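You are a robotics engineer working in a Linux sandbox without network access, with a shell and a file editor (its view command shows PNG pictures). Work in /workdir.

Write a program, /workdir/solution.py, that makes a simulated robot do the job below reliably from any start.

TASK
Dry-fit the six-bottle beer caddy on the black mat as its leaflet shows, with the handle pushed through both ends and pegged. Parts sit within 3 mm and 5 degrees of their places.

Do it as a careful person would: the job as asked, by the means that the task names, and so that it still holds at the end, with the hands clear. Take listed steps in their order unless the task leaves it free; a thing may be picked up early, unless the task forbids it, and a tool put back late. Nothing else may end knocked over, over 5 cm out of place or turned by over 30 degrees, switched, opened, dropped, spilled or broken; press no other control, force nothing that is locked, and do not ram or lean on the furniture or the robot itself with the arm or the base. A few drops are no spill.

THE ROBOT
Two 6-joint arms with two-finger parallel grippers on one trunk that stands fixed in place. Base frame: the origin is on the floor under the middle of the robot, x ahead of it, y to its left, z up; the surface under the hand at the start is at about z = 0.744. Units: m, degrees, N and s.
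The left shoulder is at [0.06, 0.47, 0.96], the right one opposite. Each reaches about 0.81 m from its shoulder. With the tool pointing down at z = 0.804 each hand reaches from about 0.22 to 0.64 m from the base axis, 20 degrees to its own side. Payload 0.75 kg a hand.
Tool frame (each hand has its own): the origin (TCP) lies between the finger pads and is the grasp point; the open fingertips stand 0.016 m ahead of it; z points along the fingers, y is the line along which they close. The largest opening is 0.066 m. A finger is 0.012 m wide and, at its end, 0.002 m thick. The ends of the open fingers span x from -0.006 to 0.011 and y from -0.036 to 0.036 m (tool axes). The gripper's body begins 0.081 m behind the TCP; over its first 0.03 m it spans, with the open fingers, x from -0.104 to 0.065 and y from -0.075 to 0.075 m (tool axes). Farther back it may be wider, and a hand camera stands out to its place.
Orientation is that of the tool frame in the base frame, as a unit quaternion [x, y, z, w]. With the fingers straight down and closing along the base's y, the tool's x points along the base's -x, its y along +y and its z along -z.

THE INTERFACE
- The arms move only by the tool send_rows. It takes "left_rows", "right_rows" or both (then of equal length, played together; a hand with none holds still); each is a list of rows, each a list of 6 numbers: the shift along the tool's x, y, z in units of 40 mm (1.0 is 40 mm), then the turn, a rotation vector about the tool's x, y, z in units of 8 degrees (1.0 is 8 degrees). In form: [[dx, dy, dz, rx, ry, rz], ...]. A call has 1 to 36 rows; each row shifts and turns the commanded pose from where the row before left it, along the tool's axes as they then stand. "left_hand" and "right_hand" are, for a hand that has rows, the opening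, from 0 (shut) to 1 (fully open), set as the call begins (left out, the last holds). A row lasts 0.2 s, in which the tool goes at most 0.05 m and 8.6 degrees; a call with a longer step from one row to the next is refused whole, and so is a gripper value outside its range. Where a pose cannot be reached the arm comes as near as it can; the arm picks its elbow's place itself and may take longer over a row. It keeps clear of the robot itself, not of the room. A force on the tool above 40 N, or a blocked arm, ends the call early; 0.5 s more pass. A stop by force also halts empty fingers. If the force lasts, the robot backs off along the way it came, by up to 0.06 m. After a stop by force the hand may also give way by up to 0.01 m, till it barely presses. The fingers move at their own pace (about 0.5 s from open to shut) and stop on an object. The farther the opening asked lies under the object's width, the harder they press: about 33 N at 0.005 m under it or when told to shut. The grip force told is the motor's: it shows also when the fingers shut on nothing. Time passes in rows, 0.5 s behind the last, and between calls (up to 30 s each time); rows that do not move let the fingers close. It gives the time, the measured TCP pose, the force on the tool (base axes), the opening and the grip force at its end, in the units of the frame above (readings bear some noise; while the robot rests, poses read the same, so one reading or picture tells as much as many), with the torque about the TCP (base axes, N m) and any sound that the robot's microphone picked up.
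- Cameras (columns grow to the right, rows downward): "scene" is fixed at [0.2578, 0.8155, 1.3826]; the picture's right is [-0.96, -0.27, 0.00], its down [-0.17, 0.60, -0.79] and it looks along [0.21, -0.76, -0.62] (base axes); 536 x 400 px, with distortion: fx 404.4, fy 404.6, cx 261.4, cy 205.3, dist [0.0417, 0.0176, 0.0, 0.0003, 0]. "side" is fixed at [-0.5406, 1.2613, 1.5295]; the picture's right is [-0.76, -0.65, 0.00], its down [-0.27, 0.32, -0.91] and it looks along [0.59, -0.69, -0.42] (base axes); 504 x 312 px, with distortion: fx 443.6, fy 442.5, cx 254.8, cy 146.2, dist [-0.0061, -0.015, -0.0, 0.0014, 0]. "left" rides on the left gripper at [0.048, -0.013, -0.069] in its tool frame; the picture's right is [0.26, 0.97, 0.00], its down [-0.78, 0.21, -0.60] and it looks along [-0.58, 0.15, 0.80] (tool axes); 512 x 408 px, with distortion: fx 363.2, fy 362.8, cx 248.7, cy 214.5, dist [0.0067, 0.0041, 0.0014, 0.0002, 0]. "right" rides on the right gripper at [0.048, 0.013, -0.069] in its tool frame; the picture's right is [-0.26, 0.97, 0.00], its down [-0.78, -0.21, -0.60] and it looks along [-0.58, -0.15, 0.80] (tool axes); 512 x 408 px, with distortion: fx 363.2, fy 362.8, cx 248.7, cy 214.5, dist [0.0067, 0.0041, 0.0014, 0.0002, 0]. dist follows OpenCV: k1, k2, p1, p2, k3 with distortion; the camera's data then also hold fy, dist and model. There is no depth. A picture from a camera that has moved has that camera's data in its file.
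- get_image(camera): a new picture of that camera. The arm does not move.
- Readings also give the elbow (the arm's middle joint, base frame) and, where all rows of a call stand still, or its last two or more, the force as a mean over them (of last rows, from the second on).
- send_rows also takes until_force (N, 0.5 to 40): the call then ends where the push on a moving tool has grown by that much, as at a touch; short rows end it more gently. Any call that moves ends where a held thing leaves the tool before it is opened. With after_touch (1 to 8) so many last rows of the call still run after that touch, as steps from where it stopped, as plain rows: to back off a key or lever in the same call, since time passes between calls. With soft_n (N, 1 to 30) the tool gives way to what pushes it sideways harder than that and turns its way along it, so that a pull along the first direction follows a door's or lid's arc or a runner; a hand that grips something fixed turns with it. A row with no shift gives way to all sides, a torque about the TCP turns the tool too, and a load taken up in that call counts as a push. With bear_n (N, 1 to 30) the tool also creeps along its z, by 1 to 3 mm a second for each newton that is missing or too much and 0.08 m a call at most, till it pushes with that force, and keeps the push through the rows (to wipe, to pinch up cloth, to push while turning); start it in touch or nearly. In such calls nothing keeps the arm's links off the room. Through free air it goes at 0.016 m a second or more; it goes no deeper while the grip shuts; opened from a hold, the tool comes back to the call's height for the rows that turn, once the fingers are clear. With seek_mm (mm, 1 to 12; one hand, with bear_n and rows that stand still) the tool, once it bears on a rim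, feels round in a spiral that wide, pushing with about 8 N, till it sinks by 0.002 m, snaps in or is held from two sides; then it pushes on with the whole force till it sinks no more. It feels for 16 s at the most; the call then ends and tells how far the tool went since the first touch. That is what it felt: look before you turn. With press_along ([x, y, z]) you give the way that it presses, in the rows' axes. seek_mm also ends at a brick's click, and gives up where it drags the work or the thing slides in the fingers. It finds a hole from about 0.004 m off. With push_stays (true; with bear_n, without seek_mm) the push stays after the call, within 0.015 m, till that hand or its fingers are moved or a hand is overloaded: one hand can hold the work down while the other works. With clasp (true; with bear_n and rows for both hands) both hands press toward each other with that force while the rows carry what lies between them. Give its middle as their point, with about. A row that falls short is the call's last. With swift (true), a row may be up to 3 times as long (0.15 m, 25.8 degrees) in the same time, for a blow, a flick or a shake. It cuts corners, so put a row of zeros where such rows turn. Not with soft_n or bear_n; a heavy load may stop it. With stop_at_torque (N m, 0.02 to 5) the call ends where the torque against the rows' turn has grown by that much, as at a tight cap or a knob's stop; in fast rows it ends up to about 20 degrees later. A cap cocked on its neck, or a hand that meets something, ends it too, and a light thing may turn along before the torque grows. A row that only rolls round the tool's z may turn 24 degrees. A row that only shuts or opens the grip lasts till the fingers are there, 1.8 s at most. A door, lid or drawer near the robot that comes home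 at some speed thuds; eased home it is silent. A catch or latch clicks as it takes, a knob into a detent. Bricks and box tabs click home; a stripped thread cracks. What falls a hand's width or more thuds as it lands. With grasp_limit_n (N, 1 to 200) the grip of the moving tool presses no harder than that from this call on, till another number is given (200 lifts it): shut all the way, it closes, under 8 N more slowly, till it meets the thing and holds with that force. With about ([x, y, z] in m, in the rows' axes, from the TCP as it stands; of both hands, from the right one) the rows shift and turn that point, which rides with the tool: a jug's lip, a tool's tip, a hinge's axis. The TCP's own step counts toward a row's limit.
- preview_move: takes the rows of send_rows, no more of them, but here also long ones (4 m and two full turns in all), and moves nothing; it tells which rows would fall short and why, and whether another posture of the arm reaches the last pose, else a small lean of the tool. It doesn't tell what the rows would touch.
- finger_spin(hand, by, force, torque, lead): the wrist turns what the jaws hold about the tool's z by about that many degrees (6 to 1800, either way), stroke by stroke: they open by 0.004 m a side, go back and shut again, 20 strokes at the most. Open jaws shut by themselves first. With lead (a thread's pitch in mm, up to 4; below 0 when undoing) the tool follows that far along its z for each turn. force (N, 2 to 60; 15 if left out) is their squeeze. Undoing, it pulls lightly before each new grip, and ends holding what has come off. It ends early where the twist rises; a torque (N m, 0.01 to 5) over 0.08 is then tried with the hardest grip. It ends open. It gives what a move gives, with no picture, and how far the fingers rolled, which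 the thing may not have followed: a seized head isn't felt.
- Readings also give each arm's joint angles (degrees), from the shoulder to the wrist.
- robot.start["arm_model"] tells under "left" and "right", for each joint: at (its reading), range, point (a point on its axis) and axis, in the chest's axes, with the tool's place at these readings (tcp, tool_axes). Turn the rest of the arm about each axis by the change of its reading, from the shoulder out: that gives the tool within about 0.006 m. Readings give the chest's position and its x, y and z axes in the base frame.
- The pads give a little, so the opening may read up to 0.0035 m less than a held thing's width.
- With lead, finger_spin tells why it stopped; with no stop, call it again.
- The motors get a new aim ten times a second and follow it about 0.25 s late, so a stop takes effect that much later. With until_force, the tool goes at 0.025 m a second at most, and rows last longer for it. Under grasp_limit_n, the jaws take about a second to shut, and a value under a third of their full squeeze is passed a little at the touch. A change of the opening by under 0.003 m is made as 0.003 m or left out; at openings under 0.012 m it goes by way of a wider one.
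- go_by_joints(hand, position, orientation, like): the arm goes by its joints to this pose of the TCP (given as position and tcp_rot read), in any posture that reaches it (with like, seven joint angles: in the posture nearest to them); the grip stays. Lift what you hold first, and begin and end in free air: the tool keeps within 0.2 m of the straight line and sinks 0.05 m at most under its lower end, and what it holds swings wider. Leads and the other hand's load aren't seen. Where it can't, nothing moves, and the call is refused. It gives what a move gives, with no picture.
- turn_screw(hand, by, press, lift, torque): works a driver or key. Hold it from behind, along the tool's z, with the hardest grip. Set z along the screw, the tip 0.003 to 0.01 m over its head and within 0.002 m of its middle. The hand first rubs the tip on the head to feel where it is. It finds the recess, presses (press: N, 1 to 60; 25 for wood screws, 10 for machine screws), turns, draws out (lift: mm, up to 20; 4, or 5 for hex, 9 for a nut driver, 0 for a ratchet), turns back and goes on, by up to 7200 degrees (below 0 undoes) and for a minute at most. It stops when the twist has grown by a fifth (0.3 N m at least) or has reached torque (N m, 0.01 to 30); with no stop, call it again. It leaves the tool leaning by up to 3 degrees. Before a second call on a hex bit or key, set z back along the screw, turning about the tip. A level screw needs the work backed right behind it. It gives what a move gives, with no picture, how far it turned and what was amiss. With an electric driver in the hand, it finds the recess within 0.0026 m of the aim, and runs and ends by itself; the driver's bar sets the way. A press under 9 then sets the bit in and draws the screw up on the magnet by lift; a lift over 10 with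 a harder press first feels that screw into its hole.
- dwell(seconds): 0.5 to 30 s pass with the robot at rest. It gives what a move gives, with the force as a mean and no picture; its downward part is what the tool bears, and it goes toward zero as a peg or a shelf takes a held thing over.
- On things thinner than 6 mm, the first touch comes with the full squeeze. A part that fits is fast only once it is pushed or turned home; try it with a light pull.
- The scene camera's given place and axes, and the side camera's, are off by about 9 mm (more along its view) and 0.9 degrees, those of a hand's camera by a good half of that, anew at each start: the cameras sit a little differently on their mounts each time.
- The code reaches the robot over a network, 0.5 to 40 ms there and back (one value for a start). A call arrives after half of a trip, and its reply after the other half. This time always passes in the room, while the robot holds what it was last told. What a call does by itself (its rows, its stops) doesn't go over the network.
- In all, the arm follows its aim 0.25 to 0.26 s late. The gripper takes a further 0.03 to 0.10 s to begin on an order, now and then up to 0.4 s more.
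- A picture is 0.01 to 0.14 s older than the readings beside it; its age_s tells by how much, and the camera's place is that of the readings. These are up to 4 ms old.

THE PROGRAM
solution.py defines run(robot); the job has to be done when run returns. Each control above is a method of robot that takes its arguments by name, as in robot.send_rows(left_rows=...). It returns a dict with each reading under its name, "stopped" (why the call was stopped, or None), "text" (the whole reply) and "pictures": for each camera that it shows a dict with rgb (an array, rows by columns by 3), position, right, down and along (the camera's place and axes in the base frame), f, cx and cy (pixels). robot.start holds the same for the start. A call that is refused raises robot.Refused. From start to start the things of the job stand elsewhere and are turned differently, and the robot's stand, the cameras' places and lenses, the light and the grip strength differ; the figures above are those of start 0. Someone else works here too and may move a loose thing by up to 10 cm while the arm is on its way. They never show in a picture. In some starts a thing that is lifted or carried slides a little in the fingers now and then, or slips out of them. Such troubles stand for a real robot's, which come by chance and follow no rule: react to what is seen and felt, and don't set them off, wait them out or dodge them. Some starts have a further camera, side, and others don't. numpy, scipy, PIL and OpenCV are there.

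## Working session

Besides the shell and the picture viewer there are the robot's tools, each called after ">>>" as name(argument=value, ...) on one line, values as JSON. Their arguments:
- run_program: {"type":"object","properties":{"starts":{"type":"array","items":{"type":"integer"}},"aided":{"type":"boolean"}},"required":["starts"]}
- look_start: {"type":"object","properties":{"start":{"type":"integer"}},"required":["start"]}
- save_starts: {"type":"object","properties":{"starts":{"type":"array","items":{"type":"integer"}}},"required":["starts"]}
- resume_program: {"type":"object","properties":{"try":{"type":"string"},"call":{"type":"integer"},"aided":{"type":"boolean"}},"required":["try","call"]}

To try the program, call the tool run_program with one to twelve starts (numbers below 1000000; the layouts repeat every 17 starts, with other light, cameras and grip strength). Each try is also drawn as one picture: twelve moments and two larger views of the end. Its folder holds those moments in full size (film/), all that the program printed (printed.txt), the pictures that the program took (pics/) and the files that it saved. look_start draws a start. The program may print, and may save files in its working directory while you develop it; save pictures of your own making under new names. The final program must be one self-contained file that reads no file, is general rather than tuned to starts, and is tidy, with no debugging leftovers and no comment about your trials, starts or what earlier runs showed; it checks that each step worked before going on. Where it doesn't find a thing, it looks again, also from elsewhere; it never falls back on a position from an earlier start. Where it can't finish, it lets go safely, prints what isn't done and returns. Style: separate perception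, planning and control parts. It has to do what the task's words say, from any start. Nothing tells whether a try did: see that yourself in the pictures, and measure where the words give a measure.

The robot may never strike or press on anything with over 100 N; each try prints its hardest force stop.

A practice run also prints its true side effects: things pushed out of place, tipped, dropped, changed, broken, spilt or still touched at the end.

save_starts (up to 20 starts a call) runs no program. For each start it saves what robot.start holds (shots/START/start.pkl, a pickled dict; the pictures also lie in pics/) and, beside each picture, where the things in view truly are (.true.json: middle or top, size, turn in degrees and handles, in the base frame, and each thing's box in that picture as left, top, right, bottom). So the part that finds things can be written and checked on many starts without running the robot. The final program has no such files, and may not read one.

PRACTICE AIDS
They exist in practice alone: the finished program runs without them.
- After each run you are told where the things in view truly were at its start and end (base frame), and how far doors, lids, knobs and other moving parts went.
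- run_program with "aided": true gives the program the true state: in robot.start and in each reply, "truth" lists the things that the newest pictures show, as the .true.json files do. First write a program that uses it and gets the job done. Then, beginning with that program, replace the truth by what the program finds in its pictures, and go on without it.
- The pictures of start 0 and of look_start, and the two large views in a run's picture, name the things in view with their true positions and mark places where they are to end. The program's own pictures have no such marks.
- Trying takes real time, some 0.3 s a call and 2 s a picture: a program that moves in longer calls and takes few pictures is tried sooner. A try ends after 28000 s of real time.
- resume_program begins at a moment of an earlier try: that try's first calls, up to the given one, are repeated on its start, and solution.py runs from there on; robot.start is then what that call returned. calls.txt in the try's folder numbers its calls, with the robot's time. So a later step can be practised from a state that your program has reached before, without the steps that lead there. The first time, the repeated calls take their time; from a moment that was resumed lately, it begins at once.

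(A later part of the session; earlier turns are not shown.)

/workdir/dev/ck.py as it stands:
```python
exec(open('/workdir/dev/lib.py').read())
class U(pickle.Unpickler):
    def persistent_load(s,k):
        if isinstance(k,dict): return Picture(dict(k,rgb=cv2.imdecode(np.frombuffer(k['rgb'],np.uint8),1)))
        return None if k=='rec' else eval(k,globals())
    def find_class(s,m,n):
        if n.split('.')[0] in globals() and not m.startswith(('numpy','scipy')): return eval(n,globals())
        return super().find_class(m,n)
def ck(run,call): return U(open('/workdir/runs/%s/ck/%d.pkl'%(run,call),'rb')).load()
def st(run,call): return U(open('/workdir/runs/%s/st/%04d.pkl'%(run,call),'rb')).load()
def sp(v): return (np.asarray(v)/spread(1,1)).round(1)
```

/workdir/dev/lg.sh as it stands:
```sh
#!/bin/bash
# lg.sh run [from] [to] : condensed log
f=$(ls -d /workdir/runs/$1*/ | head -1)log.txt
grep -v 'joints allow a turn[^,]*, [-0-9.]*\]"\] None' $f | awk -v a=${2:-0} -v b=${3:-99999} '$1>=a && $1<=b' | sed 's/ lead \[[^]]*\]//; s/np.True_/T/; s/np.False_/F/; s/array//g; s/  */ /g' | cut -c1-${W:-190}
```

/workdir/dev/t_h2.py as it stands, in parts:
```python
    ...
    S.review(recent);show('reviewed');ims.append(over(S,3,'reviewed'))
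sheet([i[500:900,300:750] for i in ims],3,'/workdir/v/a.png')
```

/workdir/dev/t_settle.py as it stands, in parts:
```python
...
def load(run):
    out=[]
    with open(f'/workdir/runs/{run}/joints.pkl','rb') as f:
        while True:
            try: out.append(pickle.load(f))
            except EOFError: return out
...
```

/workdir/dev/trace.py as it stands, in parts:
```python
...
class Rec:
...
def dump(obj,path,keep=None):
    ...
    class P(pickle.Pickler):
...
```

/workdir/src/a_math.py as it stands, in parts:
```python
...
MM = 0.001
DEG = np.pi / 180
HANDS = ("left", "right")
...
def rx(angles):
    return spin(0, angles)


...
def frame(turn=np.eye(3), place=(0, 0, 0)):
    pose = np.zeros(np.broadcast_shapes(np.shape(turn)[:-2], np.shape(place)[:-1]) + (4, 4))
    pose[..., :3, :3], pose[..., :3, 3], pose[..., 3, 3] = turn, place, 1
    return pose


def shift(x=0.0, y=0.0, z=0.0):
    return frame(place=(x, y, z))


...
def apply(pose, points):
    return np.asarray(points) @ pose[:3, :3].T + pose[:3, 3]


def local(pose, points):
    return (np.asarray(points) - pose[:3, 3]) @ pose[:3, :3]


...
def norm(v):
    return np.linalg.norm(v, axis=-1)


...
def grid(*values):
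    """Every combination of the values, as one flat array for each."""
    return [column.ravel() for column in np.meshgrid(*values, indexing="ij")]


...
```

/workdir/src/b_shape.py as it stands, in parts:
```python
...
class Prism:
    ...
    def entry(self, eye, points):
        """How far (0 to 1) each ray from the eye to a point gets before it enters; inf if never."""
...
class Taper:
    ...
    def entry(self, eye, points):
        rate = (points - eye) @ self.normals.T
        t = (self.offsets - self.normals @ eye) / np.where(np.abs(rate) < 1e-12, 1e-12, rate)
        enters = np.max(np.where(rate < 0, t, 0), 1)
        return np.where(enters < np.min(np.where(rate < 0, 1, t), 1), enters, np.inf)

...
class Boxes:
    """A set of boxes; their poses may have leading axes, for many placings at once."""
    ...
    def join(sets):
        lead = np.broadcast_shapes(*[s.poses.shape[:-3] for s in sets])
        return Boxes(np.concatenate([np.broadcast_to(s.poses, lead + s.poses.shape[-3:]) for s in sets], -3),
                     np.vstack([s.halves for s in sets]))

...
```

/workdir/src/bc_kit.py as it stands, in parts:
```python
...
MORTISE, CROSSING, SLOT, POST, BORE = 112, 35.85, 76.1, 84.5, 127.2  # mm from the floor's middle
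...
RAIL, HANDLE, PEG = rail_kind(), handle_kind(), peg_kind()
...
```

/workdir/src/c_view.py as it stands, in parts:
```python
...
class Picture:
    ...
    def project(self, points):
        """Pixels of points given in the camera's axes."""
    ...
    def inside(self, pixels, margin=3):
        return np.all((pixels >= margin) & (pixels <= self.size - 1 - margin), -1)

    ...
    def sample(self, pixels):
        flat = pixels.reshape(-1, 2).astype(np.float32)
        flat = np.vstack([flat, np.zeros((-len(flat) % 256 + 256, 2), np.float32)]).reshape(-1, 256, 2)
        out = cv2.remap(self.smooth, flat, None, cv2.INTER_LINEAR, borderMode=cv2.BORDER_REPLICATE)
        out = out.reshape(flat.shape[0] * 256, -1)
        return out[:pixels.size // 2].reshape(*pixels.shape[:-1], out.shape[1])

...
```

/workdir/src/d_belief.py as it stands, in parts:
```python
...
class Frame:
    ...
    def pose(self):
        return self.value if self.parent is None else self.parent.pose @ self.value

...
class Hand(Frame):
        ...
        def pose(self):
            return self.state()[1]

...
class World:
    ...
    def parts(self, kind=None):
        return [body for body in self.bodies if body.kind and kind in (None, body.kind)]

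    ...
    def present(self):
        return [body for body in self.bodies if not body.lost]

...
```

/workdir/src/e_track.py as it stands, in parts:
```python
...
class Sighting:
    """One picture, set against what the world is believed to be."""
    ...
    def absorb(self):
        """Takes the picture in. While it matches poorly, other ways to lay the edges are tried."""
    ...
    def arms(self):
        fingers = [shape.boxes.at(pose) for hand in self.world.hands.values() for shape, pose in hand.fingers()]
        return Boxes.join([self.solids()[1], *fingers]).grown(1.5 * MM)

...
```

```bash
cd /workdir && W=230 dev/lg.sh 041_start159 335 385 | grep -v "settle\|glide" | sed 's/end_panel[01] [0-9]*\/[-0-9.]*!*//g; s/[a-z]*_\(slat\|divider\|rail\)[0-9] [0-9]*\/[-0-9.]*!*//g; s/  */ /g' | cut -c1-170; cat src/f_find.py
```

```text
 335 405 look -> right floor0 161/0.62 | inhand [ 0.2 0.1 -4.1 0.3 0.6 -0.2]
 340 408 regain -> ('top_rail0', True)
 340 408 look -> left floor0 333/-0.03! | inhand [ 0.2 0.1 -4.1 0.4 0.6 -0.2]
 340 408 line_up -> doubt 0.61
 340 408 stroke 
 342 414 look -> left floor0 333/0.63 | inhand [ 0.4 0.2 -4.3 0.5 0.6 0.1]
 342 414 remainder -> 4.2 of 7.5 astray 2.0 off [-0.2 1.7 3.9 0.4 0.2 0.2]
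 342 414 stroke -> True
 342 414 stroke 
 346 419 look -> left floor0 332/0.67 | inhand [ 0.4 0.2 -4.3 0.3 0.9 0.3]
 346 419 remainder -> 3.6 of 4.0 astray 0.9 off [0.3 0.7 2.6 0.7 0.5 0.1]
 346 419 stroke -> True
 347 421 grip -> right F [-11. -10. -1.] w 39.8
 349 423 look -> left floor0 261/0.64 
 349 423 fit -> (([0.3, 0.7, 0.2, 1.9, 0.1, 0.1]), 'floor', ([-0.3, -0.9, 0.5, 0.3, 0.1, -3.8]))
 349 423 adopt -> ('pale_slat1', T, ([0.3, 0.7, 0.2, 1.9, 0.1, 0.1]))
 349 423 CHECKPOINT 9 red slat 349
 349 423 inspect top_rail0 trust [3. 0.5]
 349 423 best -> left promise 0.78
 350 426 travel -> 4 corners q[ 62. 28. 100. -62. 35. -75.] left err [ 0.8 1.7 -2.4] 0.4 F [-5. 9. 4.] w 65.9
 351 427 regain -> ('top_rail0', True)
 351 427 regain -> ('handle0', False)
 351 427 look -> left floor0 1032/0.61 handle0 229/0.12!
 351 427 inspect -> trust [0.5 0.5]
 351 427 inspect top_rail0 trust [0.5 0.5]
 351 428 best -> right promise 0.87
 353 430 travel -> 4 corners q[ 54. 22. 102. -36. 41. -67.] right err [-0.9 0.2 -1. ] 0.2 F [0. 2. 5.] w 65.9
 354 432 regain -> ('handle0', False)
 354 432 regain slide True top_rail0 [11.3 -0.2 0.1 -0.2 -0.3 0. ]
 354 432 look -> right floor0 606/0.50 handle0 333/0.04!
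 354 432 inspect -> trust [0.5 0.5]
 354 432 inspect top_rail0 trust [0.5 0.5]
 354 433 best -> right promise 0.97
 356 437 travel -> 3 corners q[ 48. 24. 78. 6. 40. 163.] right err [-0.6 0.3 -0.6] 0.4 F [ -9. -10. -1.] w 65.9
 357 438 regain -> ('handle0', False)
 357 439 look -> right floor0 922/0.47 to
 357 439 inspect -> trust [3. 3.]
 357 439 seek handle0
 358 440 look -> scene floor0 201/0.33 
 359 441 look -> side floor0 217/0.30 
 359 443 best -> [323. 13. 767.] x[ 0. -1. 0.04] z[-0.29 0.03 0.96] score 227 wit 1 [(-2, 118), (119, 301), (56, 219), (2, 8), (5, 14)]
 359 443 inspect handle0 trust [0. 0.]
 359 444 best -> left promise 1.43
 360 445 travel -> 2 corners q[ 59. 15. 111. -18. 38. -62.] left err [ 0.4 -0.4 1.5] 0.2 F [ 5. -12. -5.] w 65.9
 361 446 look -> left floor0 435/0.62 
 361 446 inspect -> trust [0. 0.]
 361 449 best -> [300. -20. 760.] x[0.01 1. 0. ] z[ 1. -0.01 -0.04] score 327 wit 1 [(6, 286), (39, 392), (-11, 140), (5, 26), (0, 46), (207, 695)]
 361 449 inspect handle0 trust [0. 0.]
 361 450 best -> right promise 1.75
 362 451 travel -> 3 corners q[ 28. 17. 116. 63. 34. 126.] right err [ 0.6 0. -1.2] 0.3 F [1. 1. 4.] w 65.9
 363 453 regain -> ('end_panel0', False)
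 363 453 look -> right floor0 248/0.62 
 363 453 inspect -> trust [0. 0.]
 363 457 best -> [300. -20. 760.] x[0.01 1. 0. ] z[ 1. -0.01 -0.04] score 429 wit 2 [(4, 286), (40, 392), (-14, 150), (5, 26), (0, 46), (207, 695), (106, 566)]
 363 457 inspect handle0 trust [0. 0.]
 363 458 best -> right promise 1.17
 364 459 travel -> 2 corners q[ 35. 14. 129. 98. 25. 105.] right err [ 0.2 -0.7 -0.3] 0.4 F [10. 4. -7.] w 65.9
 365 460 look -> right handle0 532/0.61
 365 460 inspect -> trust [3. 3.]
 365 460 seek -> (False, '[299. -19. 759.] x[0.01 1. 0.01] z[ 1. -0.01 -0.04]')
 365 461 plan -> [('left', 0.5), ('right', 14.3)]
 365 461 take red_slat0 left c[0. 0. 0.] tilt 1 head 78 q[38. 37. 91. -1. 52. 39.] cost 0.5
 366 463 travel -> 3 corners q[38. 29. 88. -1. 64. 39.] left err [ 0.5 -0.5 -0.1] 0.4 F [ 1. -1. 5.] w 65.9
 367 464 look -> left floor0 756/0.55 peg0 166/0.68 peg1 101/0.75
 369 466 look -> left 
 371 467 take -> [-0.4 -0. -0.3 0. 0. 0. ]
 372 469 plan -> [('left', 0.0), ('right', 14.3)]
 373 470 travel -> 3 corners q[37. 26. 96. 46. 66. 67.] left err [-0.3 0.6 0.3] 0.2 F [ 9. -8. -5.] w 10.9
 373 470 take red_slat0 right c[-118. 0. 13.] tilt 26 head 53 q[69. 21. 79. -9. 55. 19.] cost 14.3
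 374 473 travel -> 3 corners q[71. 12. 77. -8. 66. 19.] right err [-0.6 0. -0.3] 0.3 F [ -5. -12. -6.] w 65.9
 375 474 look -> right floor0 473/0.47 pa
 377 477 look -> right floor0 555/0.48 peg0 61/0
 379 478 take -> [ 0.4 0. 0.2 -0. -0.1 0. ]
 380 478 grip -> left F [10. -7. -3.] w 39.8
 381 479 plan -> [('right', 13.3)]
 381 479 fit red_slat0 fitting 6.3 right c[-118. 0. 13.] tilt 65 head 86 q[ 16. 59. 50. 71. 65. -100.] cost 13.3
 383 481 travel -> 2 corners q[ 20. -22. 108. 0. 80. 20.] left err [-1.7 1.8 0.9] 0.4 F [ 8. -3. 5.] w 39.8
 384 484 travel -> 4 corners q[ 16. 55. 49. 70. 67. -96.] right err [ 1.9 -0.2 1.9] 0.4 F [-17. -5. 2.] w 5.1
 384 484 line_up 
 384 484 best -> left promise 1.52
 385 486 travel -> 2 corners q[ 17. 54. 56. 51. 50. -98.] left err [ 0.9 -0.6 1.1] 0.1 F [-12. 4. 4.] w 65.9


# ---------------------------------------------------------------- perception: finding what is not where it was

class Marks:
    """Points spread evenly along the edges of a solid."""

    def __init__(self, edges, soft, count):
        lengths = norm(edges[:, 1] - edges[:, 0])
        ends = np.cumsum(lengths)
        at = (np.arange(count) + 0.5) * ends[-1] / count
        row = np.searchsorted(ends, at)
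        along = unit(edges[row, 1] - edges[row, 0])
        self.point, self.step = edges[row, 1] - along * (ends[row] - at)[:, None], along * ends[-1] / count
        self.faces, self.soft = edges[row, 2:], soft[row]
        self.inner = self.point - 2.5 * MM * self.faces.sum(1)

    def shown(self, eyes):
        """For each place of an eye, the marks that are turned toward it."""
        first, second = (eyes @ face.T > np.sum(face * self.point, 1) for face in self.faces.transpose(1, 0, 2))
        return np.where(self.soft, first != second, first | second)


class Clue:
    """What one picture shows besides the things that are known."""

    CELL, FAR = 4, 5.0

    def __init__(self, picture, eye, screens, bodies=(), table=None):
        """screens: boxes in whose outline nothing can be told; table: the pose of the table, if it is known."""
        self.picture, self.eye = picture, eye
        cells = np.dstack(np.meshgrid(*[np.arange(0, n, self.CELL) + self.CELL / 2 for n in picture.size]))
        ends = apply(eye, picture.rays(cells).reshape(-1, 3) * self.FAR)

        def depth(sets):
            shares = np.min([np.ones(len(ends)), *[boxes.entry(eye[:3, 3], ends) for boxes in sets]], 0)
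            fine = np.kron(shares.reshape(cells.shape[:2]), np.ones((self.CELL, self.CELL)))
            return fine[:picture.size[1], :picture.size[0]].astype(np.float32) * self.FAR

        solids = [(body.shape, body.pose) for body in bodies] + ([] if table is None else [(TABLE_TOP, table)])
        screened = depth([screens, *[body.boxes for body in bodies if body.kind is HANDLE]])  # its rounded edges show anywhere on it
        self.depth = np.minimum(screened, depth([shape.boxes.at(pose) for shape, pose in solids]))
        unknown = ((screened > self.depth) | (screened == self.FAR)).astype(np.uint8)
        if solids:
            known = Stretches(picture, eye, solids, range(len(solids)), screens, margin=-5)
            halves = known.normal[:, ::-1] * [0.5, -0.5] * known.length[:, None]
            cv2.polylines(unknown, np.round(np.stack([known.pixel - halves, known.pixel + halves], 1)).astype(np.int32), False, 0, 3)
        self.edges, self.unknown = Edges(picture.edges.strength * unknown, picture.edges.angle), unknown > 0
        painted = depth([body.boxes.grown(2 * MM) for body in bodies if body.kind and body.kind.red])
        self.red = np.where((painted <= self.depth) & (painted < self.FAR), np.minimum(picture.redness, 0), picture.redness)

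    def pixels(self, points):
        """The pixels of points in the camera's axes, their indices, and whether the points are in sight."""
        pixels = self.picture.project(points)
        u, v = np.moveaxis(np.clip(pixels + 0.5, 0, self.picture.size - 1).astype(np.int32), -1, 0)
        clear = (points[..., 2] > 0.03) & (points[..., 2] < self.depth[v, u] * 1.02 + 4 * MM)
        return pixels, (v, u), clear & self.picture.inside(pixels)

    def score(self, marks, poses, blur, red=None):
        return np.concatenate([self.weigh(marks, some, blur, red)[0] for some in np.array_split(poses, len(poses) // 500 + 1)])

    def weigh(self, marks, poses, blur, red):
        """For each pose of a solid: how much edge (pixels) speaks for it, less what speaks against it, and how much is in sight."""
        to_camera = inv(self.eye) @ poses
        turns, places = to_camera[:, :3, :3].transpose(0, 2, 1), to_camera[:, None, :3, 3]
        shown = marks.shown(inv(to_camera)[:, :3, 3])
        points = (marks.point @ turns + places)[shown]
        pixels, index, clear = self.pixels(points)
        clear &= self.unknown[index]
        shown[shown], points, pixels = clear, points[clear], pixels[clear]
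        steps = (marks.step @ turns)[shown]
        steps = (steps[:, :2] - points[:, :2] * steps[:, 2:] / points[:, 2:]) / points[:, 2:] * self.picture.focal
        values = self.edges.near(pixels, self.edges.layers(steps[:, ::-1] * [1, -1]), blur) - 0.2
        if red is not None:
            colour = self.red[self.pixels((marks.inner @ turns + places)[shown])[1]]
            values += 0.5 * colour if red else -0.5 * np.maximum(colour, 0)
        return [np.bincount(np.nonzero(shown)[0], weights * norm(steps), len(poses)) for weights in (values, 1)]

    def guesses(self, marks, turns, red, rng):
        """Poses, with these turns up to a heading, that lay some mark on some edge and rest about on what lies behind."""
        weights = self.edges.strength ** 2 * (self.depth < self.FAR)
        if red:
            weights = weights * np.maximum(cv2.dilate(self.red, np.ones((5, 5))), 0.002)
        count = len(turns)
        v, u = np.divmod(np.searchsorted(np.cumsum(weights, dtype=float), rng.random(count) * weights.sum(dtype=float) * 0.9999), weights.shape[1])
        along = np.c_[-np.sin(self.edges.angle[v, u]), np.cos(self.edges.angle[v, u])]
        ray, beside = (self.picture.rays(np.c_[u, v] + step) @ self.eye[:3, :3].T for step in (0.0, along))
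        plane, mark = np.cross(ray, beside), rng.integers(len(marks.point), size=count)
        point, step = (np.einsum("nij,nj->ni", turns, column[mark]) for column in (marks.point, marks.step))
        a, b = np.sum(plane[:, :2] * step[:, :2], 1), plane[:, 1] * step[:, 0] - plane[:, 0] * step[:, 1]
        either = np.arccos(np.clip(-plane[:, 2] * step[:, 2] / np.maximum(np.hypot(a, b), 1e-15), -1, 1))
        swing = rz(np.where(np.hypot(a, b) > 1e-12, np.arctan2(b, a) + either * rng.choice([-1, 1], count), rng.uniform(0, 7, count)))
        rise = point[:, 2] - (turns[:, 2] @ marks.point.T).min(1) + rng.normal(0, 12 * MM, count) * (rng.random(count) < 0.4)
        places = self.eye[:3, 3] + ray * (self.depth[v, u] - rise / np.maximum(-ray[:, 2], 0.2))[:, None]
        return frame(swing @ turns, places - np.einsum("nij,nj->ni", swing, point))


class Finder:
    """Searches pictures for a part, in whatever pose it lies."""

    LATEST = 18  # how many of the hands' pictures it takes

    def __init__(self, world, sightings, refuted=(), near=None):
        """refuted: places at which the part has been looked for in vain; near: a place from which it will not have gone far."""
        self.world, self.rng = world, np.random.default_rng()
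        sightings = [each for k, each in enumerate(sightings) if each.name not in HANDS or k >= len(sightings) - self.LATEST]
        bodies, bench = [body for body in world.present() if not isinstance(body.parent, Hand)], world.bench.pose
        self.ground = Boxes.join([TABLE.at(bench), *[body.boxes for body in bodies]])
        self.clues = [Clue(each.picture, bench @ each.eye, Boxes.join([each.screens, SURROUNDINGS]).at(bench), bodies, bench)
                      for each in sightings]
        self.close = [clue for clue, each in zip(self.clues, sightings) if each.name in HANDS]
        self.refuted, self.near = refuted, near

    def turns(self, part, count):
        """Turns in which the part may have come to rest: as it was, on one of its sides, or leaning."""
        size = part.shape.high - part.shape.low
        sides = np.array([ry(-90 * DEG), ry(90 * DEG), rx(90 * DEG), rx(-90 * DEG), np.eye(3), rx(np.pi), part.pose[:3, :3]])
        odds = np.r_[np.repeat(1 / size, 2), np.sum(1 / size)]
        leans = self.rng.normal(0, 20 * DEG, (count, 3)) * (self.rng.random((count, 3)) < 0.25)
        return sides[self.rng.choice(7, count, p=odds / odds.sum())] @ Rotation.from_rotvec(leans).as_matrix()

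    def score(self, part, marks, poses, blur):
        """What the pictures say for each pose; less if the part would float or stick in something."""
        score = sum(clue.score(marks, poses, blur, part.kind.red) for clue in self.clues)
        for place in self.refuted:
            score[norm(poses[:, :3, 3] - place) < 0.3 * part.shape.radius + 10 * MM] = 0
        if part.kind in BOARDS:  # they do not come to stand on their heads
            score[poses[:, 2, 2] < -0.5] = 0
        if self.near is not None:
            score /= 1 + (norm((poses[:, :3, 3] - self.near)[:, :2]) / 0.3) ** 2
        rows = score > 0
        floating = np.maximum(part.shape.boxes.at(poses[rows]).clearance(self.ground, 30 * MM), 0)
        sunk = part.shape.core.at(poses[rows]).clearance(self.ground, 0)
        score[rows] /= 1 + (floating / (12 * MM)) ** 2 + (sunk / (8 * MM)) ** 2
        return score

    def witnesses(self, part, pose):
        """The places of the hand cameras that have seen a part plainly at a pose, and how many have seen that it is not there."""
        marks, enough = Marks(part.shape.edges, part.shape.soft, 300), 400 * part.shape.radius + 25
        weighed = [(clue, *np.ravel(clue.weigh(marks, pose[None], 2.5, part.kind.red))) for clue in self.close]
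        return ([clue.eye[:3, 3] for clue, score, amount in weighed if score > max(0.22 * amount * part.shape.plainness, enough)],
                sum(score < -max(0.1 * amount, enough / 2) for _, score, amount in weighed))

    def best(self, part):
        """The pose for which the pictures speak most, and by how much (pixels of edge)."""
        shape, rng = part.shape, self.rng
        marks, poses = Marks(shape.edges, shape.soft, 130), []
        for clue in self.clues:
            guesses = clue.guesses(marks, self.turns(part, 5000), part.kind.red, rng)
            poses.append(guesses[np.argsort(-clue.score(marks, guesses, 4, part.kind.red))[:150]])
        poses = np.concatenate([*poses, part.pose[None]])
        scores = self.score(part, marks, poses, 4)
        size = shape.high - shape.low
        stride = np.r_[4 * MM + 0.06 * size, 12 * MM / np.sqrt(np.sum(size ** 2) - size ** 2)]
        for kept, blur, share in ((100, 4, 1), (70, 4, 1), (50, 4, 0.7), (30, 2.5, 0.6), (20, 2.5, 0.5), (12, 2.5, 0.3),
                                  (8, 1.5, 0.3), (6, 1.5, 0.2), (4, 1.5, 0.15), (3, 1.5, 0.1)):
            poses = poses[np.argsort(-scores)[:kept]]
            steps = rng.normal(size=(len(poses), 900 // kept, 6)) * stride * share
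            steps *= (rng.random(steps.shape) < 0.45) * (np.arange(steps.shape[1]) > 0)[:, None]
            turns = Rotation.from_rotvec(steps[..., 3:].reshape(-1, 3)).as_matrix().reshape(*steps.shape[:2], 3, 3)
            heirs = poses[:, None] @ frame(turns, steps[..., :3] + shape.middle - turns @ shape.middle)
            scores = self.score(part, marks, heirs.reshape(-1, 4, 4), blur).reshape(len(poses), -1)
            poses, scores = heirs[np.arange(len(poses)), np.argmax(scores, 1)], scores.max(1)
        return poses[np.argmax(scores)], scores.max()

    def guess(self, part):
        pose, score = self.best(part)
        return pose, score, *self.witnesses(part, pose)


def bench_guesses(world):
    """For each camera, the pose of the bench that fits its picture best."""
    solids = [(shape, np.eye(4)) for shape in (*RACKS, MAT)] + [(kind.shape, pose) for kind, pose, _ in RACKED]
    edges = np.vstack([shape.edges @ pose[:3, :3].T + np.outer([1, 1, 0, 0], pose[:3, 3]) for shape, pose in solids])
    soft, rng = np.concatenate([shape.soft for shape, _ in solids]), np.random.default_rng(0)
    marks, arms = Marks(edges, soft, 500), Boxes.join([hand.boxes() for hand in world.hands.values()])
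    for name, picture in sorted(world.pictures.items(), key=lambda item: item[0] in HANDS):
        clue = Clue(picture, world.cameras[name].pose, arms)
        steps = rng.uniform([0.4, -0.3, -25 * DEG], [0.7, 0.3, 25 * DEG], (12000, 3))
        for blur, jitter in ((5, 12), (4, 6), (2.5, 3), (1.5, 1)):
            poses = frame(rz(steps[:, 2]), np.c_[steps[:, :2], np.full(len(steps), TABLE_HEIGHT)])
            order = np.argsort(-clue.score(marks, poses, blur))[:60]
            steps = np.repeat(steps[order], 20, 0) + rng.normal(size=(1200, 3)) * jitter * [MM, MM, 0.25 * DEG]
        yield poses[order[0]]


def first_sight(start):
    """The world as the first pictures show it, and the sightings of it."""
    tried = []
    for bench in bench_guesses(World(start)):
        world = World(start)
        world.furnish(bench)
        sightings = [Sighting(world, name, world.pictures[name]) for name in sorted(world.pictures, key=HANDS.__contains__)]
        for sighting in sightings:
            if sighting.name in HANDS:
                sighting.lay([world.hands[sighting.name]])
            sighting.absorb()
        for sighting in sightings:
            sighting.assess()
        support = min(sighting.total(world.present()).support[0] for sighting in sightings if sighting.name in HANDS)
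        tried.append((support, world, sightings))
        if support > 0.4:
            break
    return max(tried, key=lambda each: each[0])
```

```bash
cd /workdir && cat > dev/t_roll1.py <<'E'
import sys,glob,os,re
exec(open('/workdir/dev/ck.py').read())
def spots(S,handle):
    eye=S.camera.pose
    screens=Boxes.join([S.arms(),*[b.boxes for b in S.world.present() if b is not handle]])
    ang=np.arange(12)*30*DEG
    ring=np.c_[np.cos(ang),np.sin(ang),0*ang]
    out=[]
    for k in range(4):
        for s in (1,-1):
            face=handle.pose@frame(rx(k*90*DEG))@shift(x=s*BORE*MM,z=9*MM)
            centres=np.array([(x,y,0) for x in range(-5,6) for y in (-1,0,1)])
            pts=apply(face,(centres[:,None,None]+np.array([2.2*ring,6.8*ring]))*MM)
            to_eye=local(face,eye[:3,3]); d=norm(to_eye); cos=to_eye[2]/d
            px=S.picture.project(local(eye,pts))
            if cos<0.15 or local(eye,face[:3,3])[2]<0.03: continue
            ok=S.picture.inside(px).all((1,2))&np.isinf(screens.entry(eye[:3,3],pts.reshape(-1,3))).reshape(len(pts),-1).all(1)
            if not ok[len(ok)//2]: continue
            lum=np.log(S.picture.sample(px[ok]).sum(-1)+20)
            c1=(np.median(lum[:,1],-1)-np.median(lum[:,0],-1))
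            c2=(np.percentile(lum[:,1],25,axis=-1)-np.percentile(lum[:,0],60,axis=-1))
            out.append((k%2,cos,9*MM*cos/d*S.picture.focal[0],c1.max(),c2.max(),np.exp(np.median(lum[:,1]))-20,ok.mean()))
    return out
import pickle
for run in sys.argv[1:]:
    rows=[]
    for f in sorted(glob.glob(f'runs/{run}/st/*.pkl')):
        c=int(os.path.basename(f)[:4])
        w,name,pic,recent=st(run,c)
        h=w.parts(HANDLE)[0]
        if name not in HANDS or h.lost: continue
        S=Sighting(w,name,pic)
        if not spots(S,h): continue
        S.absorb()
        e=S.evidence[h]
        for r in spots(S,h): rows.append((c,*r,e.support[0],e.amount[0],h.place is not None))
    pickle.dump(rows,open(f'/tmp/roll_{run}.pkl','wb')); print(run,len(rows),flush=True)
E
(timeout 560 python3 dev/t_roll1.py 041_start159 041_start141 041_start136 040_start145 &  timeout 560 python3 dev/t_roll1.py 041_start156 041_start157 041_start161 040_start150; wait)
```

```text
041_start156 58
041_start159 140
041_start157 42
041_start141 85
041_start161 65
041_start136 66
040_start150 83
040_start145 76
```

```bash
cd /workdir && cat > /tmp/a.py <<'E'
import pickle,glob,numpy as np
R=[]
for f in sorted(glob.glob('/tmp/roll_*.pkl')):
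    for r in pickle.load(open(f,'rb')):
        r=list(r); run=f[10:-4]
        if run=='041_start159':
            if r[0]>=638 or 358<=r[0]<=363: continue
            if r[0]>363: r[1]=1-r[1]
        R.append((run,*r))
import matplotlib; matplotlib.use('Agg'); import matplotlib.pyplot as P
A=np.array([r[1:] for r in R],float)
fig,ax=P.subplots(1,2,figsize=(16,8))
for a,col in zip(ax,(4,5)):
  for k,c in((0,'b'),(1,'r')):
    for good,m in((1,'o'),(0,'x')):
        s=(A[:,1]==k)&((A[:,7]>0.35)==good)&(A[:,-1]==0)
        a.plot(A[s,3],A[s,col],c+m,ms=4)
  a.set_xlim(0,30); a.grid()
P.savefig('/workdir/v/a.png')
for r in R:
    if r[-1]==0 and r[4]>4 and r[-3]>0.35 and ((r[2]==0 and r[6]<0.25) or (r[2]==1 and r[6]>0.12)): print(r[0],np.round(r[1:],2))
E
python3 /tmp/a.py 2>&1 | tail -40
```

```text
Traceback (most recent call last):
  File "/tmp/a.py", line 10, in <module>
    import matplotlib; matplotlib.use('Agg'); import matplotlib.pyplot as P
    ^^^^^^^^^^^^^^^^^
ModuleNotFoundError: No module named 'matplotlib'
```

```bash
cd /workdir && sed -i '/matplotlib/,/savefig/d' /tmp/a.py && cat >> /tmp/a.py <<'E'
A=np.array([r[1:] for r in R],float)
for lo,hi in((0,3),(3,4),(4,6),(6,9),(9,14),(14,99)):
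  for k in (0,1):
    s=(A[:,1]==k)&(A[:,7]>0.35)&(A[:,-1]==0)&(A[:,3]>=lo)&(A[:,3]<hi)
    if s.any(): print(lo,hi,'bore' if k==0 else 'none',s.sum(),np.percentile(A[s,4],[0,10,50,90,100]).round(2),np.percentile(A[s,5],[0,10,50,90,100]).round(2))
E
python3 /tmp/a.py
```

```text
040_start145 [1.0000e+01 0.0000e+00 8.0000e-01 1.3800e+01 2.0000e-02 0.0000e+00
 3.4699e+02 1.0000e+00 4.7000e-01 5.4912e+02 0.0000e+00]
040_start145 [ 1.4000e+01  0.0000e+00  6.1000e-01  7.1800e+00  1.0000e-02 -2.5000e-01
  2.1236e+02  1.0000e+00  5.8000e-01  7.3952e+02  0.0000e+00]
040_start145 [ 1.4000e+01  0.0000e+00  7.0000e-01  9.5000e+00  3.0000e-02 -1.4000e-01
  1.8828e+02  1.0000e+00  5.8000e-01  7.3952e+02  0.0000e+00]
040_start145 [ 25.     1.     0.81  12.83   1.6    1.47 351.63   1.     0.73 520.37
   0.  ]
040_start145 [2.5000e+01 0.0000e+00 3.1000e-01 4.8000e+00 1.9000e-01 6.0000e-02
 1.4830e+02 1.0000e+00 7.3000e-01 5.2037e+02 0.0000e+00]
040_start150 [1.0000e+01 0.0000e+00 6.2000e-01 6.7000e+00 3.1000e-01 6.0000e-02
 1.7474e+02 1.0000e+00 6.2000e-01 7.2972e+02 0.0000e+00]
041_start136 [5.8800e+02 1.0000e+00 4.3000e-01 6.5700e+00 1.9000e-01 1.4000e-01
 1.0759e+02 1.0000e+00 4.6000e-01 7.4293e+02 0.0000e+00]
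041_start141 [5.6700e+02 0.0000e+00 5.6000e-01 7.3800e+00 5.3000e-01 2.2000e-01
 3.5038e+02 1.0000e+00 5.9000e-01 2.0618e+02 0.0000e+00]
041_start161 [ 8.0000e+00  0.0000e+00  7.7000e-01  1.0430e+01  2.0000e-02 -4.0000e-02
  2.9466e+02  1.0000e+00  5.6000e-01  6.9239e+02  0.0000e+00]
0 3 bore 34 [0.02 0.08 0.36 0.69 0.89] [-0.07  0.02  0.31  0.66  0.8 ]
0 3 none 90 [-0.    0.03  0.07  0.11  0.26] [-0.13 -0.05  0.    0.04  0.16]
3 4 bore 25 [0.57 0.64 0.77 1.02 1.19] [0.49 0.59 0.72 0.94 1.13]
3 4 none 24 [0.   0.01 0.05 0.09 0.66] [-0.09 -0.05 -0.01  0.02  0.64]
4 6 bore 73 [-0.06  0.76  1.01  1.29  1.34] [-0.22  0.68  0.95  1.2   1.3 ]
4 6 none 45 [0.   0.02 0.05 0.14 0.17] [-0.25 -0.09 -0.02  0.07  0.1 ]
6 9 bore 36 [0.01 0.42 1.37 1.68 2.07] [-0.25  0.14  1.21  1.62  1.96]
6 9 none 35 [0.01 0.01 0.04 0.1  0.19] [-0.19 -0.14 -0.04  0.01  0.14]
9 14 bore 57 [0.02 1.13 1.51 1.74 2.46] [-0.14  1.07  1.42  1.67  2.38]
9 14 none 32 [-0.04  0.02  0.03  0.05  1.6 ] [-0.15 -0.09 -0.05 -0.01  1.47]
14 99 bore 12 [0.01 0.12 1.84 2.17 2.28] [-0.4   0.06  1.62  2.11  2.2 ]
14 99 none 10 [-0.    0.01  0.05  0.08  0.08] [-0.1  -0.08 -0.06  0.02  0.04]
```

```bash
cd /workdir && sed -n 40,313p src/i_grip.py; sed -n 255,328p src/d_belief.py
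```

```text
class Hold:
    """One hand's grip on a part."""

    def __init__(self, hand, grip, width, cost=0.0, fitting=None):
        self.hand, self.grip, self.width, self.cost, self.fitting = hand, grip, width, cost, fitting
        self.pose = None  # of the part when the hand takes it over from the other, or lays it down
        self.twin = None  # the turn of the part's axes that the fitting takes
        self.way = None  # the part's poses from where it is free to where the hand takes it


def width_across(kind, grip):
    """How wide the part is between the fingers of a grip."""
    pinches = PINCHES[kind]
    tips = (kind.twins @ grip @ frame(place=PAD))[:, None]
    apart = [np.min(norm((tips - pinch.poses @ frame(place=PAD))[..., :3, :] * [0, 0.05, 0, 1]).sum(-1)) for pinch in pinches]
    return pinches[int(np.argmin(apart))].width


def shortfall(value, enough):
    return np.where(value < 0, np.inf, np.clip(1 - value / enough, 0, 1) ** 2)


def strain(kind, poses, grips):
    """The cost of the twist that a part's weight puts on the fingers."""
    tools = poses @ grips
    lever = poses[..., :3, :3] @ kind.centre + poses[..., :3, 3] - tools[..., :3, 3] - tools[..., :3, :3] @ PAD
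    torque = np.einsum("...ji,...j->...i", tools[..., :3, :3], np.cross(lever, -kind.weight * EZ))
    return np.sum((torque / [0.04, 0.08, 0.08]) ** 2, -1)


def unsteadiness(q):
    """The straighter the elbow, the less truly the arm follows small steps."""
    return 1 / np.sin(np.maximum(q[..., 2] - 11 * DEG, 5 * DEG) / 2)


class Planner:
    """Chooses how a part gets from where it is into its place."""

    BACK = np.array([12, 30, 55, 85]) * MM
    WAYS = np.array([ry(angle * DEG) @ -EZ for angle in (0, 30, -30, 60, -60)])

    HAND_OVER, RELAY, DESPERATE = 3.0, 10.0, 18.0  # costs
    GRACE = 1.0 * MM  # by how much the boxes may overlap for a grip that is already taken

    def __init__(self, world, part):
        self.world, self.part, self.kind, self.fittings = world, part, part.kind, []
        self.rng = np.random.default_rng()
        self.expected = 0.0

    @property
    def begun(self):
        return any(fitting.begun for fitting in self.fittings)

    def space(self, hand, width, others=()):
        return Space(self.world, hand, width + SPARE, ignored=[self.part], others=list(others))

    @staticmethod
    def rate(space, tools, grace=0.0, care=0.0):
        """The cost of rows of tool poses that follow each other."""
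        q, clear = space.reach(tools, 12 * MM)
        return (4 * shortfall(clear + grace, 12 * MM) + 3 * shortfall(space.linkage.leeway(q).min(-1), 12 * DEG)
                + care * unsteadiness(q).mean(-1))

    def exits(self, space, tools, grips, grace=0.0):
        """For each tool pose the best straight way of the open fingers off the part, and its cost."""
        steps = frame(place=self.WAYS[:, None] * self.BACK[:, None])
        lines = tools[:, None, None] @ steps
        costs = self.rate(space, np.concatenate([np.broadcast_to(tools[:, None, None], lines[:, :, :1].shape), lines], 2), grace)
        free = space.gripper.at(grips[:, None] @ steps[:, -1]).clearance(self.kind.shape.boxes, 25 * MM)
        costs = 0.5 * costs + 2 * shortfall(free, 25 * MM) + 0.3 * (1 + self.WAYS[:, 2])
        best = np.argmin(costs, 1)
        return lines[np.arange(len(best)), best], costs[np.arange(len(best)), best]

    def options(self, hand, poses, fitting=None):
        """The cost of each twin of each grip, for a part that goes through the poses to where it rests."""
        out = []
        for pinch in PINCHES[self.kind]:
            space, grips = self.space(hand, pinch.width), self.kind.twins[:, None] @ pinch.poses
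            costs = pinch.cost + strain(self.kind, poses[-1], grips) + (fitting.charge(grips) if fitting else 0)
            costs[space.linkage.leeway(space.linkage.joints(poses[-1] @ grips)) < 0] = np.inf
            good = np.isfinite(costs)
            costs[good] += np.where(space.reach((poses[-1] @ grips[good])[:, None], MM)[1] > 0, 0, np.inf)
            good = np.isfinite(costs)
            costs[good] += self.rate(space, poses @ grips[good][:, None], care=fitting.care if fitting else 0)
            good = np.isfinite(costs) & (costs <= costs.min(0) + 0.3)
            costs[good] += self.exits(space, poses[-1] @ grips[good], grips[good])[1]
            out.append(np.where(good, costs, np.inf))
        return np.hstack(out)

    def lift(self):
        """The part's poses from where it is free of its neighbours down to where it rests."""
        poses = moved(self.part.pose, np.arange(0.025, 0.3, 0.015)[:, None] * EZ)
        others = Boxes.join([body.boxes for body in self.world.present() if body is not self.part])
        free = self.kind.shape.boxes.at(poses).clearance(others, 15 * MM) >= 15 * MM
        return np.array([*poses[np.argmax(free)::-2], self.part.pose])

    def holds(self, hand, costs, fitting=None):
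        """The grips that have a finite cost, each with its best twin, by their number."""
        pinches = [(pinch, pose) for pinch in PINCHES[self.kind] for pose in pinch.poses]
        twins = np.argmin(costs, 0)
        return {k: Hold(hand, self.kind.twins[twin] @ pinches[k][1], pinches[k][0].width, costs[twin, k], fitting)
                for k, twin in enumerate(twins) if np.isfinite(costs[twin, k])}

    def best_holds(self, hand, ways):
        """For each grip, the hold in the best of some ways, each of which is the part's poses and a fitting or None."""
        found = {}
        for poses, fitting in ways:
            for k, hold in self.holds(hand, self.options(hand, poses, fitting), fitting).items():
                if k not in found or hold.cost < found[k].cost:
                    found[k], hold.way = hold, poses
        return found

    def first_holds(self, hand):
        """The holds that can take the part up, or back out of a fitting in which it has stuck."""
        begun = [(fitting.way_to(self.part.pose @ twin), inv(twin)) for fitting in self.fittings for twin in self.kind.twins[:4]]
        ways = [poses @ back for (poses, distance), back in begun if distance < 1]
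        return self.best_holds(hand, [(poses, None) for poses in ways or [self.lift()]])

    def last_holds(self, hand):
        return self.best_holds(hand, [(fitting.outline(), fitting) for fitting in self.fittings])

    def present_cost(self, fittings, twins, grace):
        """The least cost of fitting the part as it is held, and the fitting and the twin of the part that have it."""
        hand, grips = self.part.parent, twins @ inv(self.part.value)
        space, best = self.space(hand, width_across(self.kind, grips[0])), (np.inf, None, None)
        for fitting in fittings:
            poses = fitting.outline()
            costs = (fitting.charge(grips) + strain(self.kind, poses[-1], grips) + self.exits(space, poses[-1] @ grips, grips, grace)[1]
                     + self.rate(space, poses @ grips[:, None], grace, fitting.care))
            best = min(best, (costs.min(), fitting, twins[np.argmin(costs)]), key=lambda each: each[0])
        return best

    def present_hold(self, twins):
        grip = inv(self.part.value)
        hold = Hold(self.part.parent, grip, width_across(self.kind, grip))
        hold.cost, hold.fitting, hold.twin = self.present_cost(self.fittings, twins, self.GRACE)
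        return hold

    def few(self, holds, count, scatter=1.5):
        """Some good holds, of differing sorts."""
        return sorted(holds, key=lambda hold: hold.cost + self.rng.exponential(scatter))[:count]

    def pairs(self, givers, takers, rounds=20):
        """Pairs of holds that leave each other room, with their cost, the cheapest first."""
        found = []
        for scatter in 1.5 + 0.4 * np.arange(rounds):
            some = self.few(givers, 10, scatter)
            if len(found) >= 20 or not some:
                break
            hands = [giver.hand.linkage.closing(giver.width, SPARE).at(giver.grip) for giver in some]
            held = Boxes(np.array([each.poses for each in hands]), hands[0].halves)
            for taker in self.few(takers, 14, scatter):
                grips = self.kind.twins[self.rng.permutation(len(self.kind.twins))[:6]] @ taker.grip
                room = taker.hand.linkage.closing(taker.width, 2 * SPARE).at(grips[:, None]).clearance(held, 30 * MM)
                costs = taker.cost + 3 * shortfall(room - 4.5 * MM, 25 * MM)
                found += [(some[k].cost + costs[n, k], some[k], Hold(taker.hand, grips[n], taker.width, taker.cost, taker.fitting))
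                          for n, k in np.argwhere(np.isfinite(costs))]
        return sorted(found, key=lambda pair: pair[0])

    def meeting(self, giver, taker):
        """The cost and the part's pose for handing it from one hold to the other."""
        count = 1500
        turns = np.vstack([rz(self.rng.uniform(-np.pi, np.pi, count)) @ rx(self.rng.normal(0, 0.1, count)),
                           Rotation.random(count, self.rng).as_matrix()])
        middle = (giver.grip[:3, 3] + taker.grip[:3, 3]) / 2
        places = self.rng.uniform([0.3, -0.1, 0.93], [0.48, 0.1, 1.15], (len(turns), 3))
        poses = frame(turns, places - turns @ middle)
        ready = taker.grip @ shift(z=-self.BACK[-1])
        qs = [hold.hand.linkage.joints(poses @ grip) for hold, grip in ((giver, giver.grip), (taker, taker.grip), (taker, ready))]
        costs = (2 * shortfall(np.min([giver.hand.linkage.leeway(q) for q in qs], 0) - 4 * DEG, 25 * DEG)
                 + 0.5 * (strain(self.kind, poses, giver.grip) + strain(self.kind, poses, taker.grip))
                 + 0.05 * np.sum((qs[0] - giver.hand.q) ** 2, 1) + 0.05 * np.sum(qs[1][:, 3:] ** 2, 1))
        for k in np.argsort(costs)[:8]:
            if np.isfinite(costs[k]):
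                arms = [Space.arm_of(hold.hand, q[k], hold.width + SPARE, 0) for hold, q in zip((giver, taker), qs)]
                loaded = Space(self.world, giver.hand, load=(self.part, inv(giver.grip)), others=[taker.hand.linkage.links(qs[1][k])])
                taking = self.space(taker.hand, taker.width, [giver.hand.linkage.links(qs[0][k])])
                if min(loaded.clearance(qs[0][k], 0.04), taking.clearance(qs[1][k], 0.04)) >= 0.04:
                    ways = [self.exits(self.space(hold.hand, hold.width, [arm]), (poses[k] @ hold.grip)[None], hold.grip[None])[1][0]
                            for hold, arm in zip((giver, taker), arms[::-1])]
                    if np.isfinite(sum(ways)):
                        return costs[k] + sum(ways) / 2, poses[k]
        return np.inf, None

    def hand_over(self, pairs, tries=12):
        """The cheapest of the first pairs that can meet: its cost and its two holds."""
        best = (np.inf, [])
        for number, (cost, giver, taker) in enumerate(pairs[:8 * tries]):
            if cost + self.HAND_OVER > best[0] or (number >= tries and best[1]):
                break
            more, taker.pose = self.meeting(giver, taker)
            best = min(best, (cost + more + self.HAND_OVER, [giver, taker]), key=lambda plan: plan[0])
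        return best

    def plans_in_place(self):
        """For a part that is already in a joint: its present hold, or else those of the idle hands."""
        self.part.relabel(misfit(self.world, self.part, self.fittings[0].place)[1])
        if isinstance(self.part.parent, Hand):
            holds = [self.present_hold(np.eye(4)[None])]
        else:
            holds = [hold for hand in self.world.idle() for hold in self.last_holds(hand).values()]
        return [(hold.cost, [hold]) for hold in holds]

    def plans_afresh(self):
        hands = self.world.hands.values()
        if isinstance(self.part.parent, Hand):
            present = self.present_hold(self.kind.twins)
            plans = [(present.cost, [present])]
            if present.cost < self.expected + 3:
                return plans
            firsts = {hand: {-1: Hold(hand, present.grip, present.width)} if hand is present.hand else {} for hand in hands}
        else:
            firsts, plans = {hand: self.first_holds(hand) for hand in hands}, []
        lasts = {hand: self.last_holds(hand) for hand in hands}
        for hand in hands:
            plans += [(first.cost + lasts[hand][k].cost, [first]) for k, first in firsts[hand].items() if k in lasts[hand]]
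        for hand in hands:
            other = self.world.other(hand)
            least = sum(min((hold.cost for hold in holds.values()), default=np.inf) for holds in (firsts[hand], lasts[other]))
            if least + self.HAND_OVER < min((cost for cost, _ in plans), default=np.inf):
                plans.append(self.hand_over(self.pairs(firsts[hand].values(), lasts[other].values())))
        if not any(np.isfinite(cost) for cost, _ in plans):
            plans = [self.by_way_of(self.world.other(hand), firsts[hand], lasts[hand]) for hand in hands]
        if self.kind is PEG and min(cost for cost, _ in plans) > self.DESPERATE:
            plans += self.by_way_of_bench([hold for each in firsts.values() for hold in each.values()], lasts)
        self.expected = min((hold.cost for each in lasts.values() for hold in each.values()), default=0)
        return plans

    def plan(self, fittings):
        """The holds through which the part passes; the last one fits it. If it is held, the first is the present one."""
        self.fittings = fittings
        plans = self.plans_in_place() if self.begun else self.plans_afresh()
        cost, holds = min(plans, key=lambda plan: plan[0], default=(np.inf, []))
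        if not np.isfinite(cost):
            raise NoWay(f"no way was found to bring the {self.kind.name} into its place")
        return holds

    def resting_place(self, hold):
        """The cost and the pose for setting the part down: rather flat, clear of everything else, where both hands reach."""
        shape, count = self.kind.shape, 12000
        sides = np.array([rx(k * 90 * DEG) for k in range(4)] + [ry(90 * DEG), ry(-90 * DEG)])
        sides = frame(self.rng.choice((sides[:, None] @ self.kind.twins[:, :3, :3]).reshape(-1, 3, 3), count))
        low, high = (bound[..., 2] for bound in shape.boxes.at(sides).bounds())
        drops, middle = self.rng.choice([1, 5, 13, 23], count) * MM, local(self.world.bench.pose, np.array([0.38, 0, 0]))[:2]
        places = np.c_[np.clip(self.rng.normal(middle, (0.08, 0.2), (count, 2)), (-0.25, -0.4), (0.1, 0.5)), drops - low.min(1)]
        poses = self.world.bench.pose @ frame(rz(self.rng.integers(8, size=count) * 45 * DEG), places) @ sides
        space = Space(self.world, hold.hand, hold.width + SPARE, (self.part, inv(hold.grip)))
        lines = np.array([moved(poses, up * EZ) for up in (0.06, 0.03, 0)]).swapaxes(0, 1) @ hold.grip
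        hemmed = shape.boxes.grown(0.02).at(moved(poses, 0.02 * EZ)).clearance(space.obstacles, 0)
        floating = shape.boxes.at(poses).clearance(space.obstacles, 0.025)
        costs = drops + 5 * floating + high.max(1) - low.min(1) - hemmed + 0.1 * norm(places[:, :2] - middle)
        costs[space.reach(lines, MM)[1] <= 0] = np.inf
        return costs.min(), poses[np.argmin(costs)]

    def by_way_of(self, helper, firsts, lasts):
        """A plan in which one hand changes its grip while the helper holds the part."""
        costs = np.hstack([pinch.cost + strain(self.kind, np.eye(4), pinch.poses) for pinch in PINCHES[self.kind]])
        middles = self.few(self.holds(helper, costs[None]).values(), 60)
        onward = [(middle, self.hand_over(self.pairs([middle], lasts.values(), 1), 1)[0]) for middle in middles[:30] if lasts]
        takers = [Hold(helper, middle.grip, middle.width, cost) for middle, cost in onward if np.isfinite(cost)]
        return self.hand_over(self.pairs(firsts.values(), takers))

    def by_way_of_bench(self, firsts, lasts):
        """Plans in which the part is laid down where a hand can take it as the fitting needs."""
        plans = []
        for hold in map(copy, (self.few(firsts, 12) * 12)[:12]):
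            cost, hold.pose = self.resting_place(hold)
            way = moved(hold.pose, np.outer([0.04, 0], EZ))
            onward = [again.cost + lasts[hand][k].cost for hand in lasts if lasts[hand] and np.isfinite(cost)
                      for k, again in self.holds(hand, self.options(hand, way)).items() if k in lasts[hand]]
            plans.append((hold.cost + 100 * cost + self.RELAY + min(onward, default=np.inf), [hold]))
        return plans
        super().__init__(belief, parent, value, spread((6, 6, 10), 0.7) if parent is None else spread((3, 3, 8), 0.55))
        self.lens = Lens(belief)


class World:
    """The robot, the bench and the parts, as far as they are known."""

    def __init__(self, start):
        self.belief = Belief()
        self.hands = {name: Hand(self.belief, name) for name in HANDS}
        self.follow(start)
        self.cameras, self.pictures = {}, {name: Picture(data) for name, data in start["pictures"].items()}
        for name, picture in self.pictures.items():
            hand = self.hands.get(name)
            self.cameras[name] = Camera(self.belief, hand, inv(hand.pose) @ picture.told if hand else picture.told)
        self.bench, self.bodies, self.searching = None, [], False

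    def follow(self, reply):
        for hand in self.hands.values():
            hand.follow(reply)

    def furnish(self, bench):
        """Expects the racks, and the parts in them, on a bench at about this pose."""
        self.bench = Frame(self.belief, None, bench, spread((10, 10, 3), (0.15, 0.15, 1)))
        self.mat = Body(self.belief, self.bench, shift(x=0.7 * MM), spread((0.7, 0.7, 0.2), (0.02, 0.02, 0.2)), MAT)
        self.bodies = [Body(self.belief, self.bench, np.eye(4), spread((1, 1, 0.3), 0.05), shape) for shape in RACKS]
        self.bodies.append(self.mat)
        for kind, pose, play in RACKED:
            part = Body(self.belief, self.bench, pose, spread(0.3, 0.2), kind.shape, kind)
            part.disturb(spread((*play[:2], 0), (0, 0, play[2])))
            part.rest = pose if kind in BOARDS else None
            self.bodies.append(part)
        for _ in PEG.places:
            self.bodies.append(Body(self.belief, self.bench, np.eye(4), spread(1, 1), PEG.shape, PEG))
            self.bodies[-1].lost = True
        self.floor = self.parts(FLOOR)[0]
        self.floor.place = np.eye(4)

    def parts(self, kind=None):
        return [body for body in self.bodies if body.kind and kind in (None, body.kind)]

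    def fitted(self, kind=None):
        return [part for part in self.parts(kind) if part.place is not None]

    def loose(self, kind=None):
        return [part for part in self.parts(kind) if part.place is None and part.parent is self.bench]

    def lose(self, part):
        part.attach(self.bench)
        part.lost, part.place, part.trust[:] = True, np.eye(4) if part is self.floor else None, 0

    def present(self):
        return [body for body in self.bodies if not body.lost]

    def family(self, body):
        return [each for each in self.present() if body in (each, each.parent)]

    def held(self, hand):
        return next((body for body in self.bodies if body.parent is hand), None)

    def other(self, hand):
        return next(each for each in self.hands.values() if each is not hand)

    def idle(self):
        return [hand for hand in self.hands.values() if not self.held(hand)]

    def overlap(self, body):
        """How deep a body would stick in the other things."""
        others = [each.boxes for each in self.present() if body not in (each, each.parent) and each is not body.parent]
        return -float(body.shape.core.at(body.pose).clearance(Boxes.join([TABLE.at(self.bench.pose), *others]), 0))

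    def slack(self, body):
        """How much room a body is given beyond its outline."""
        return 4 * MM if body.kind is PEG and body.parent is self.bench else 0.0
```

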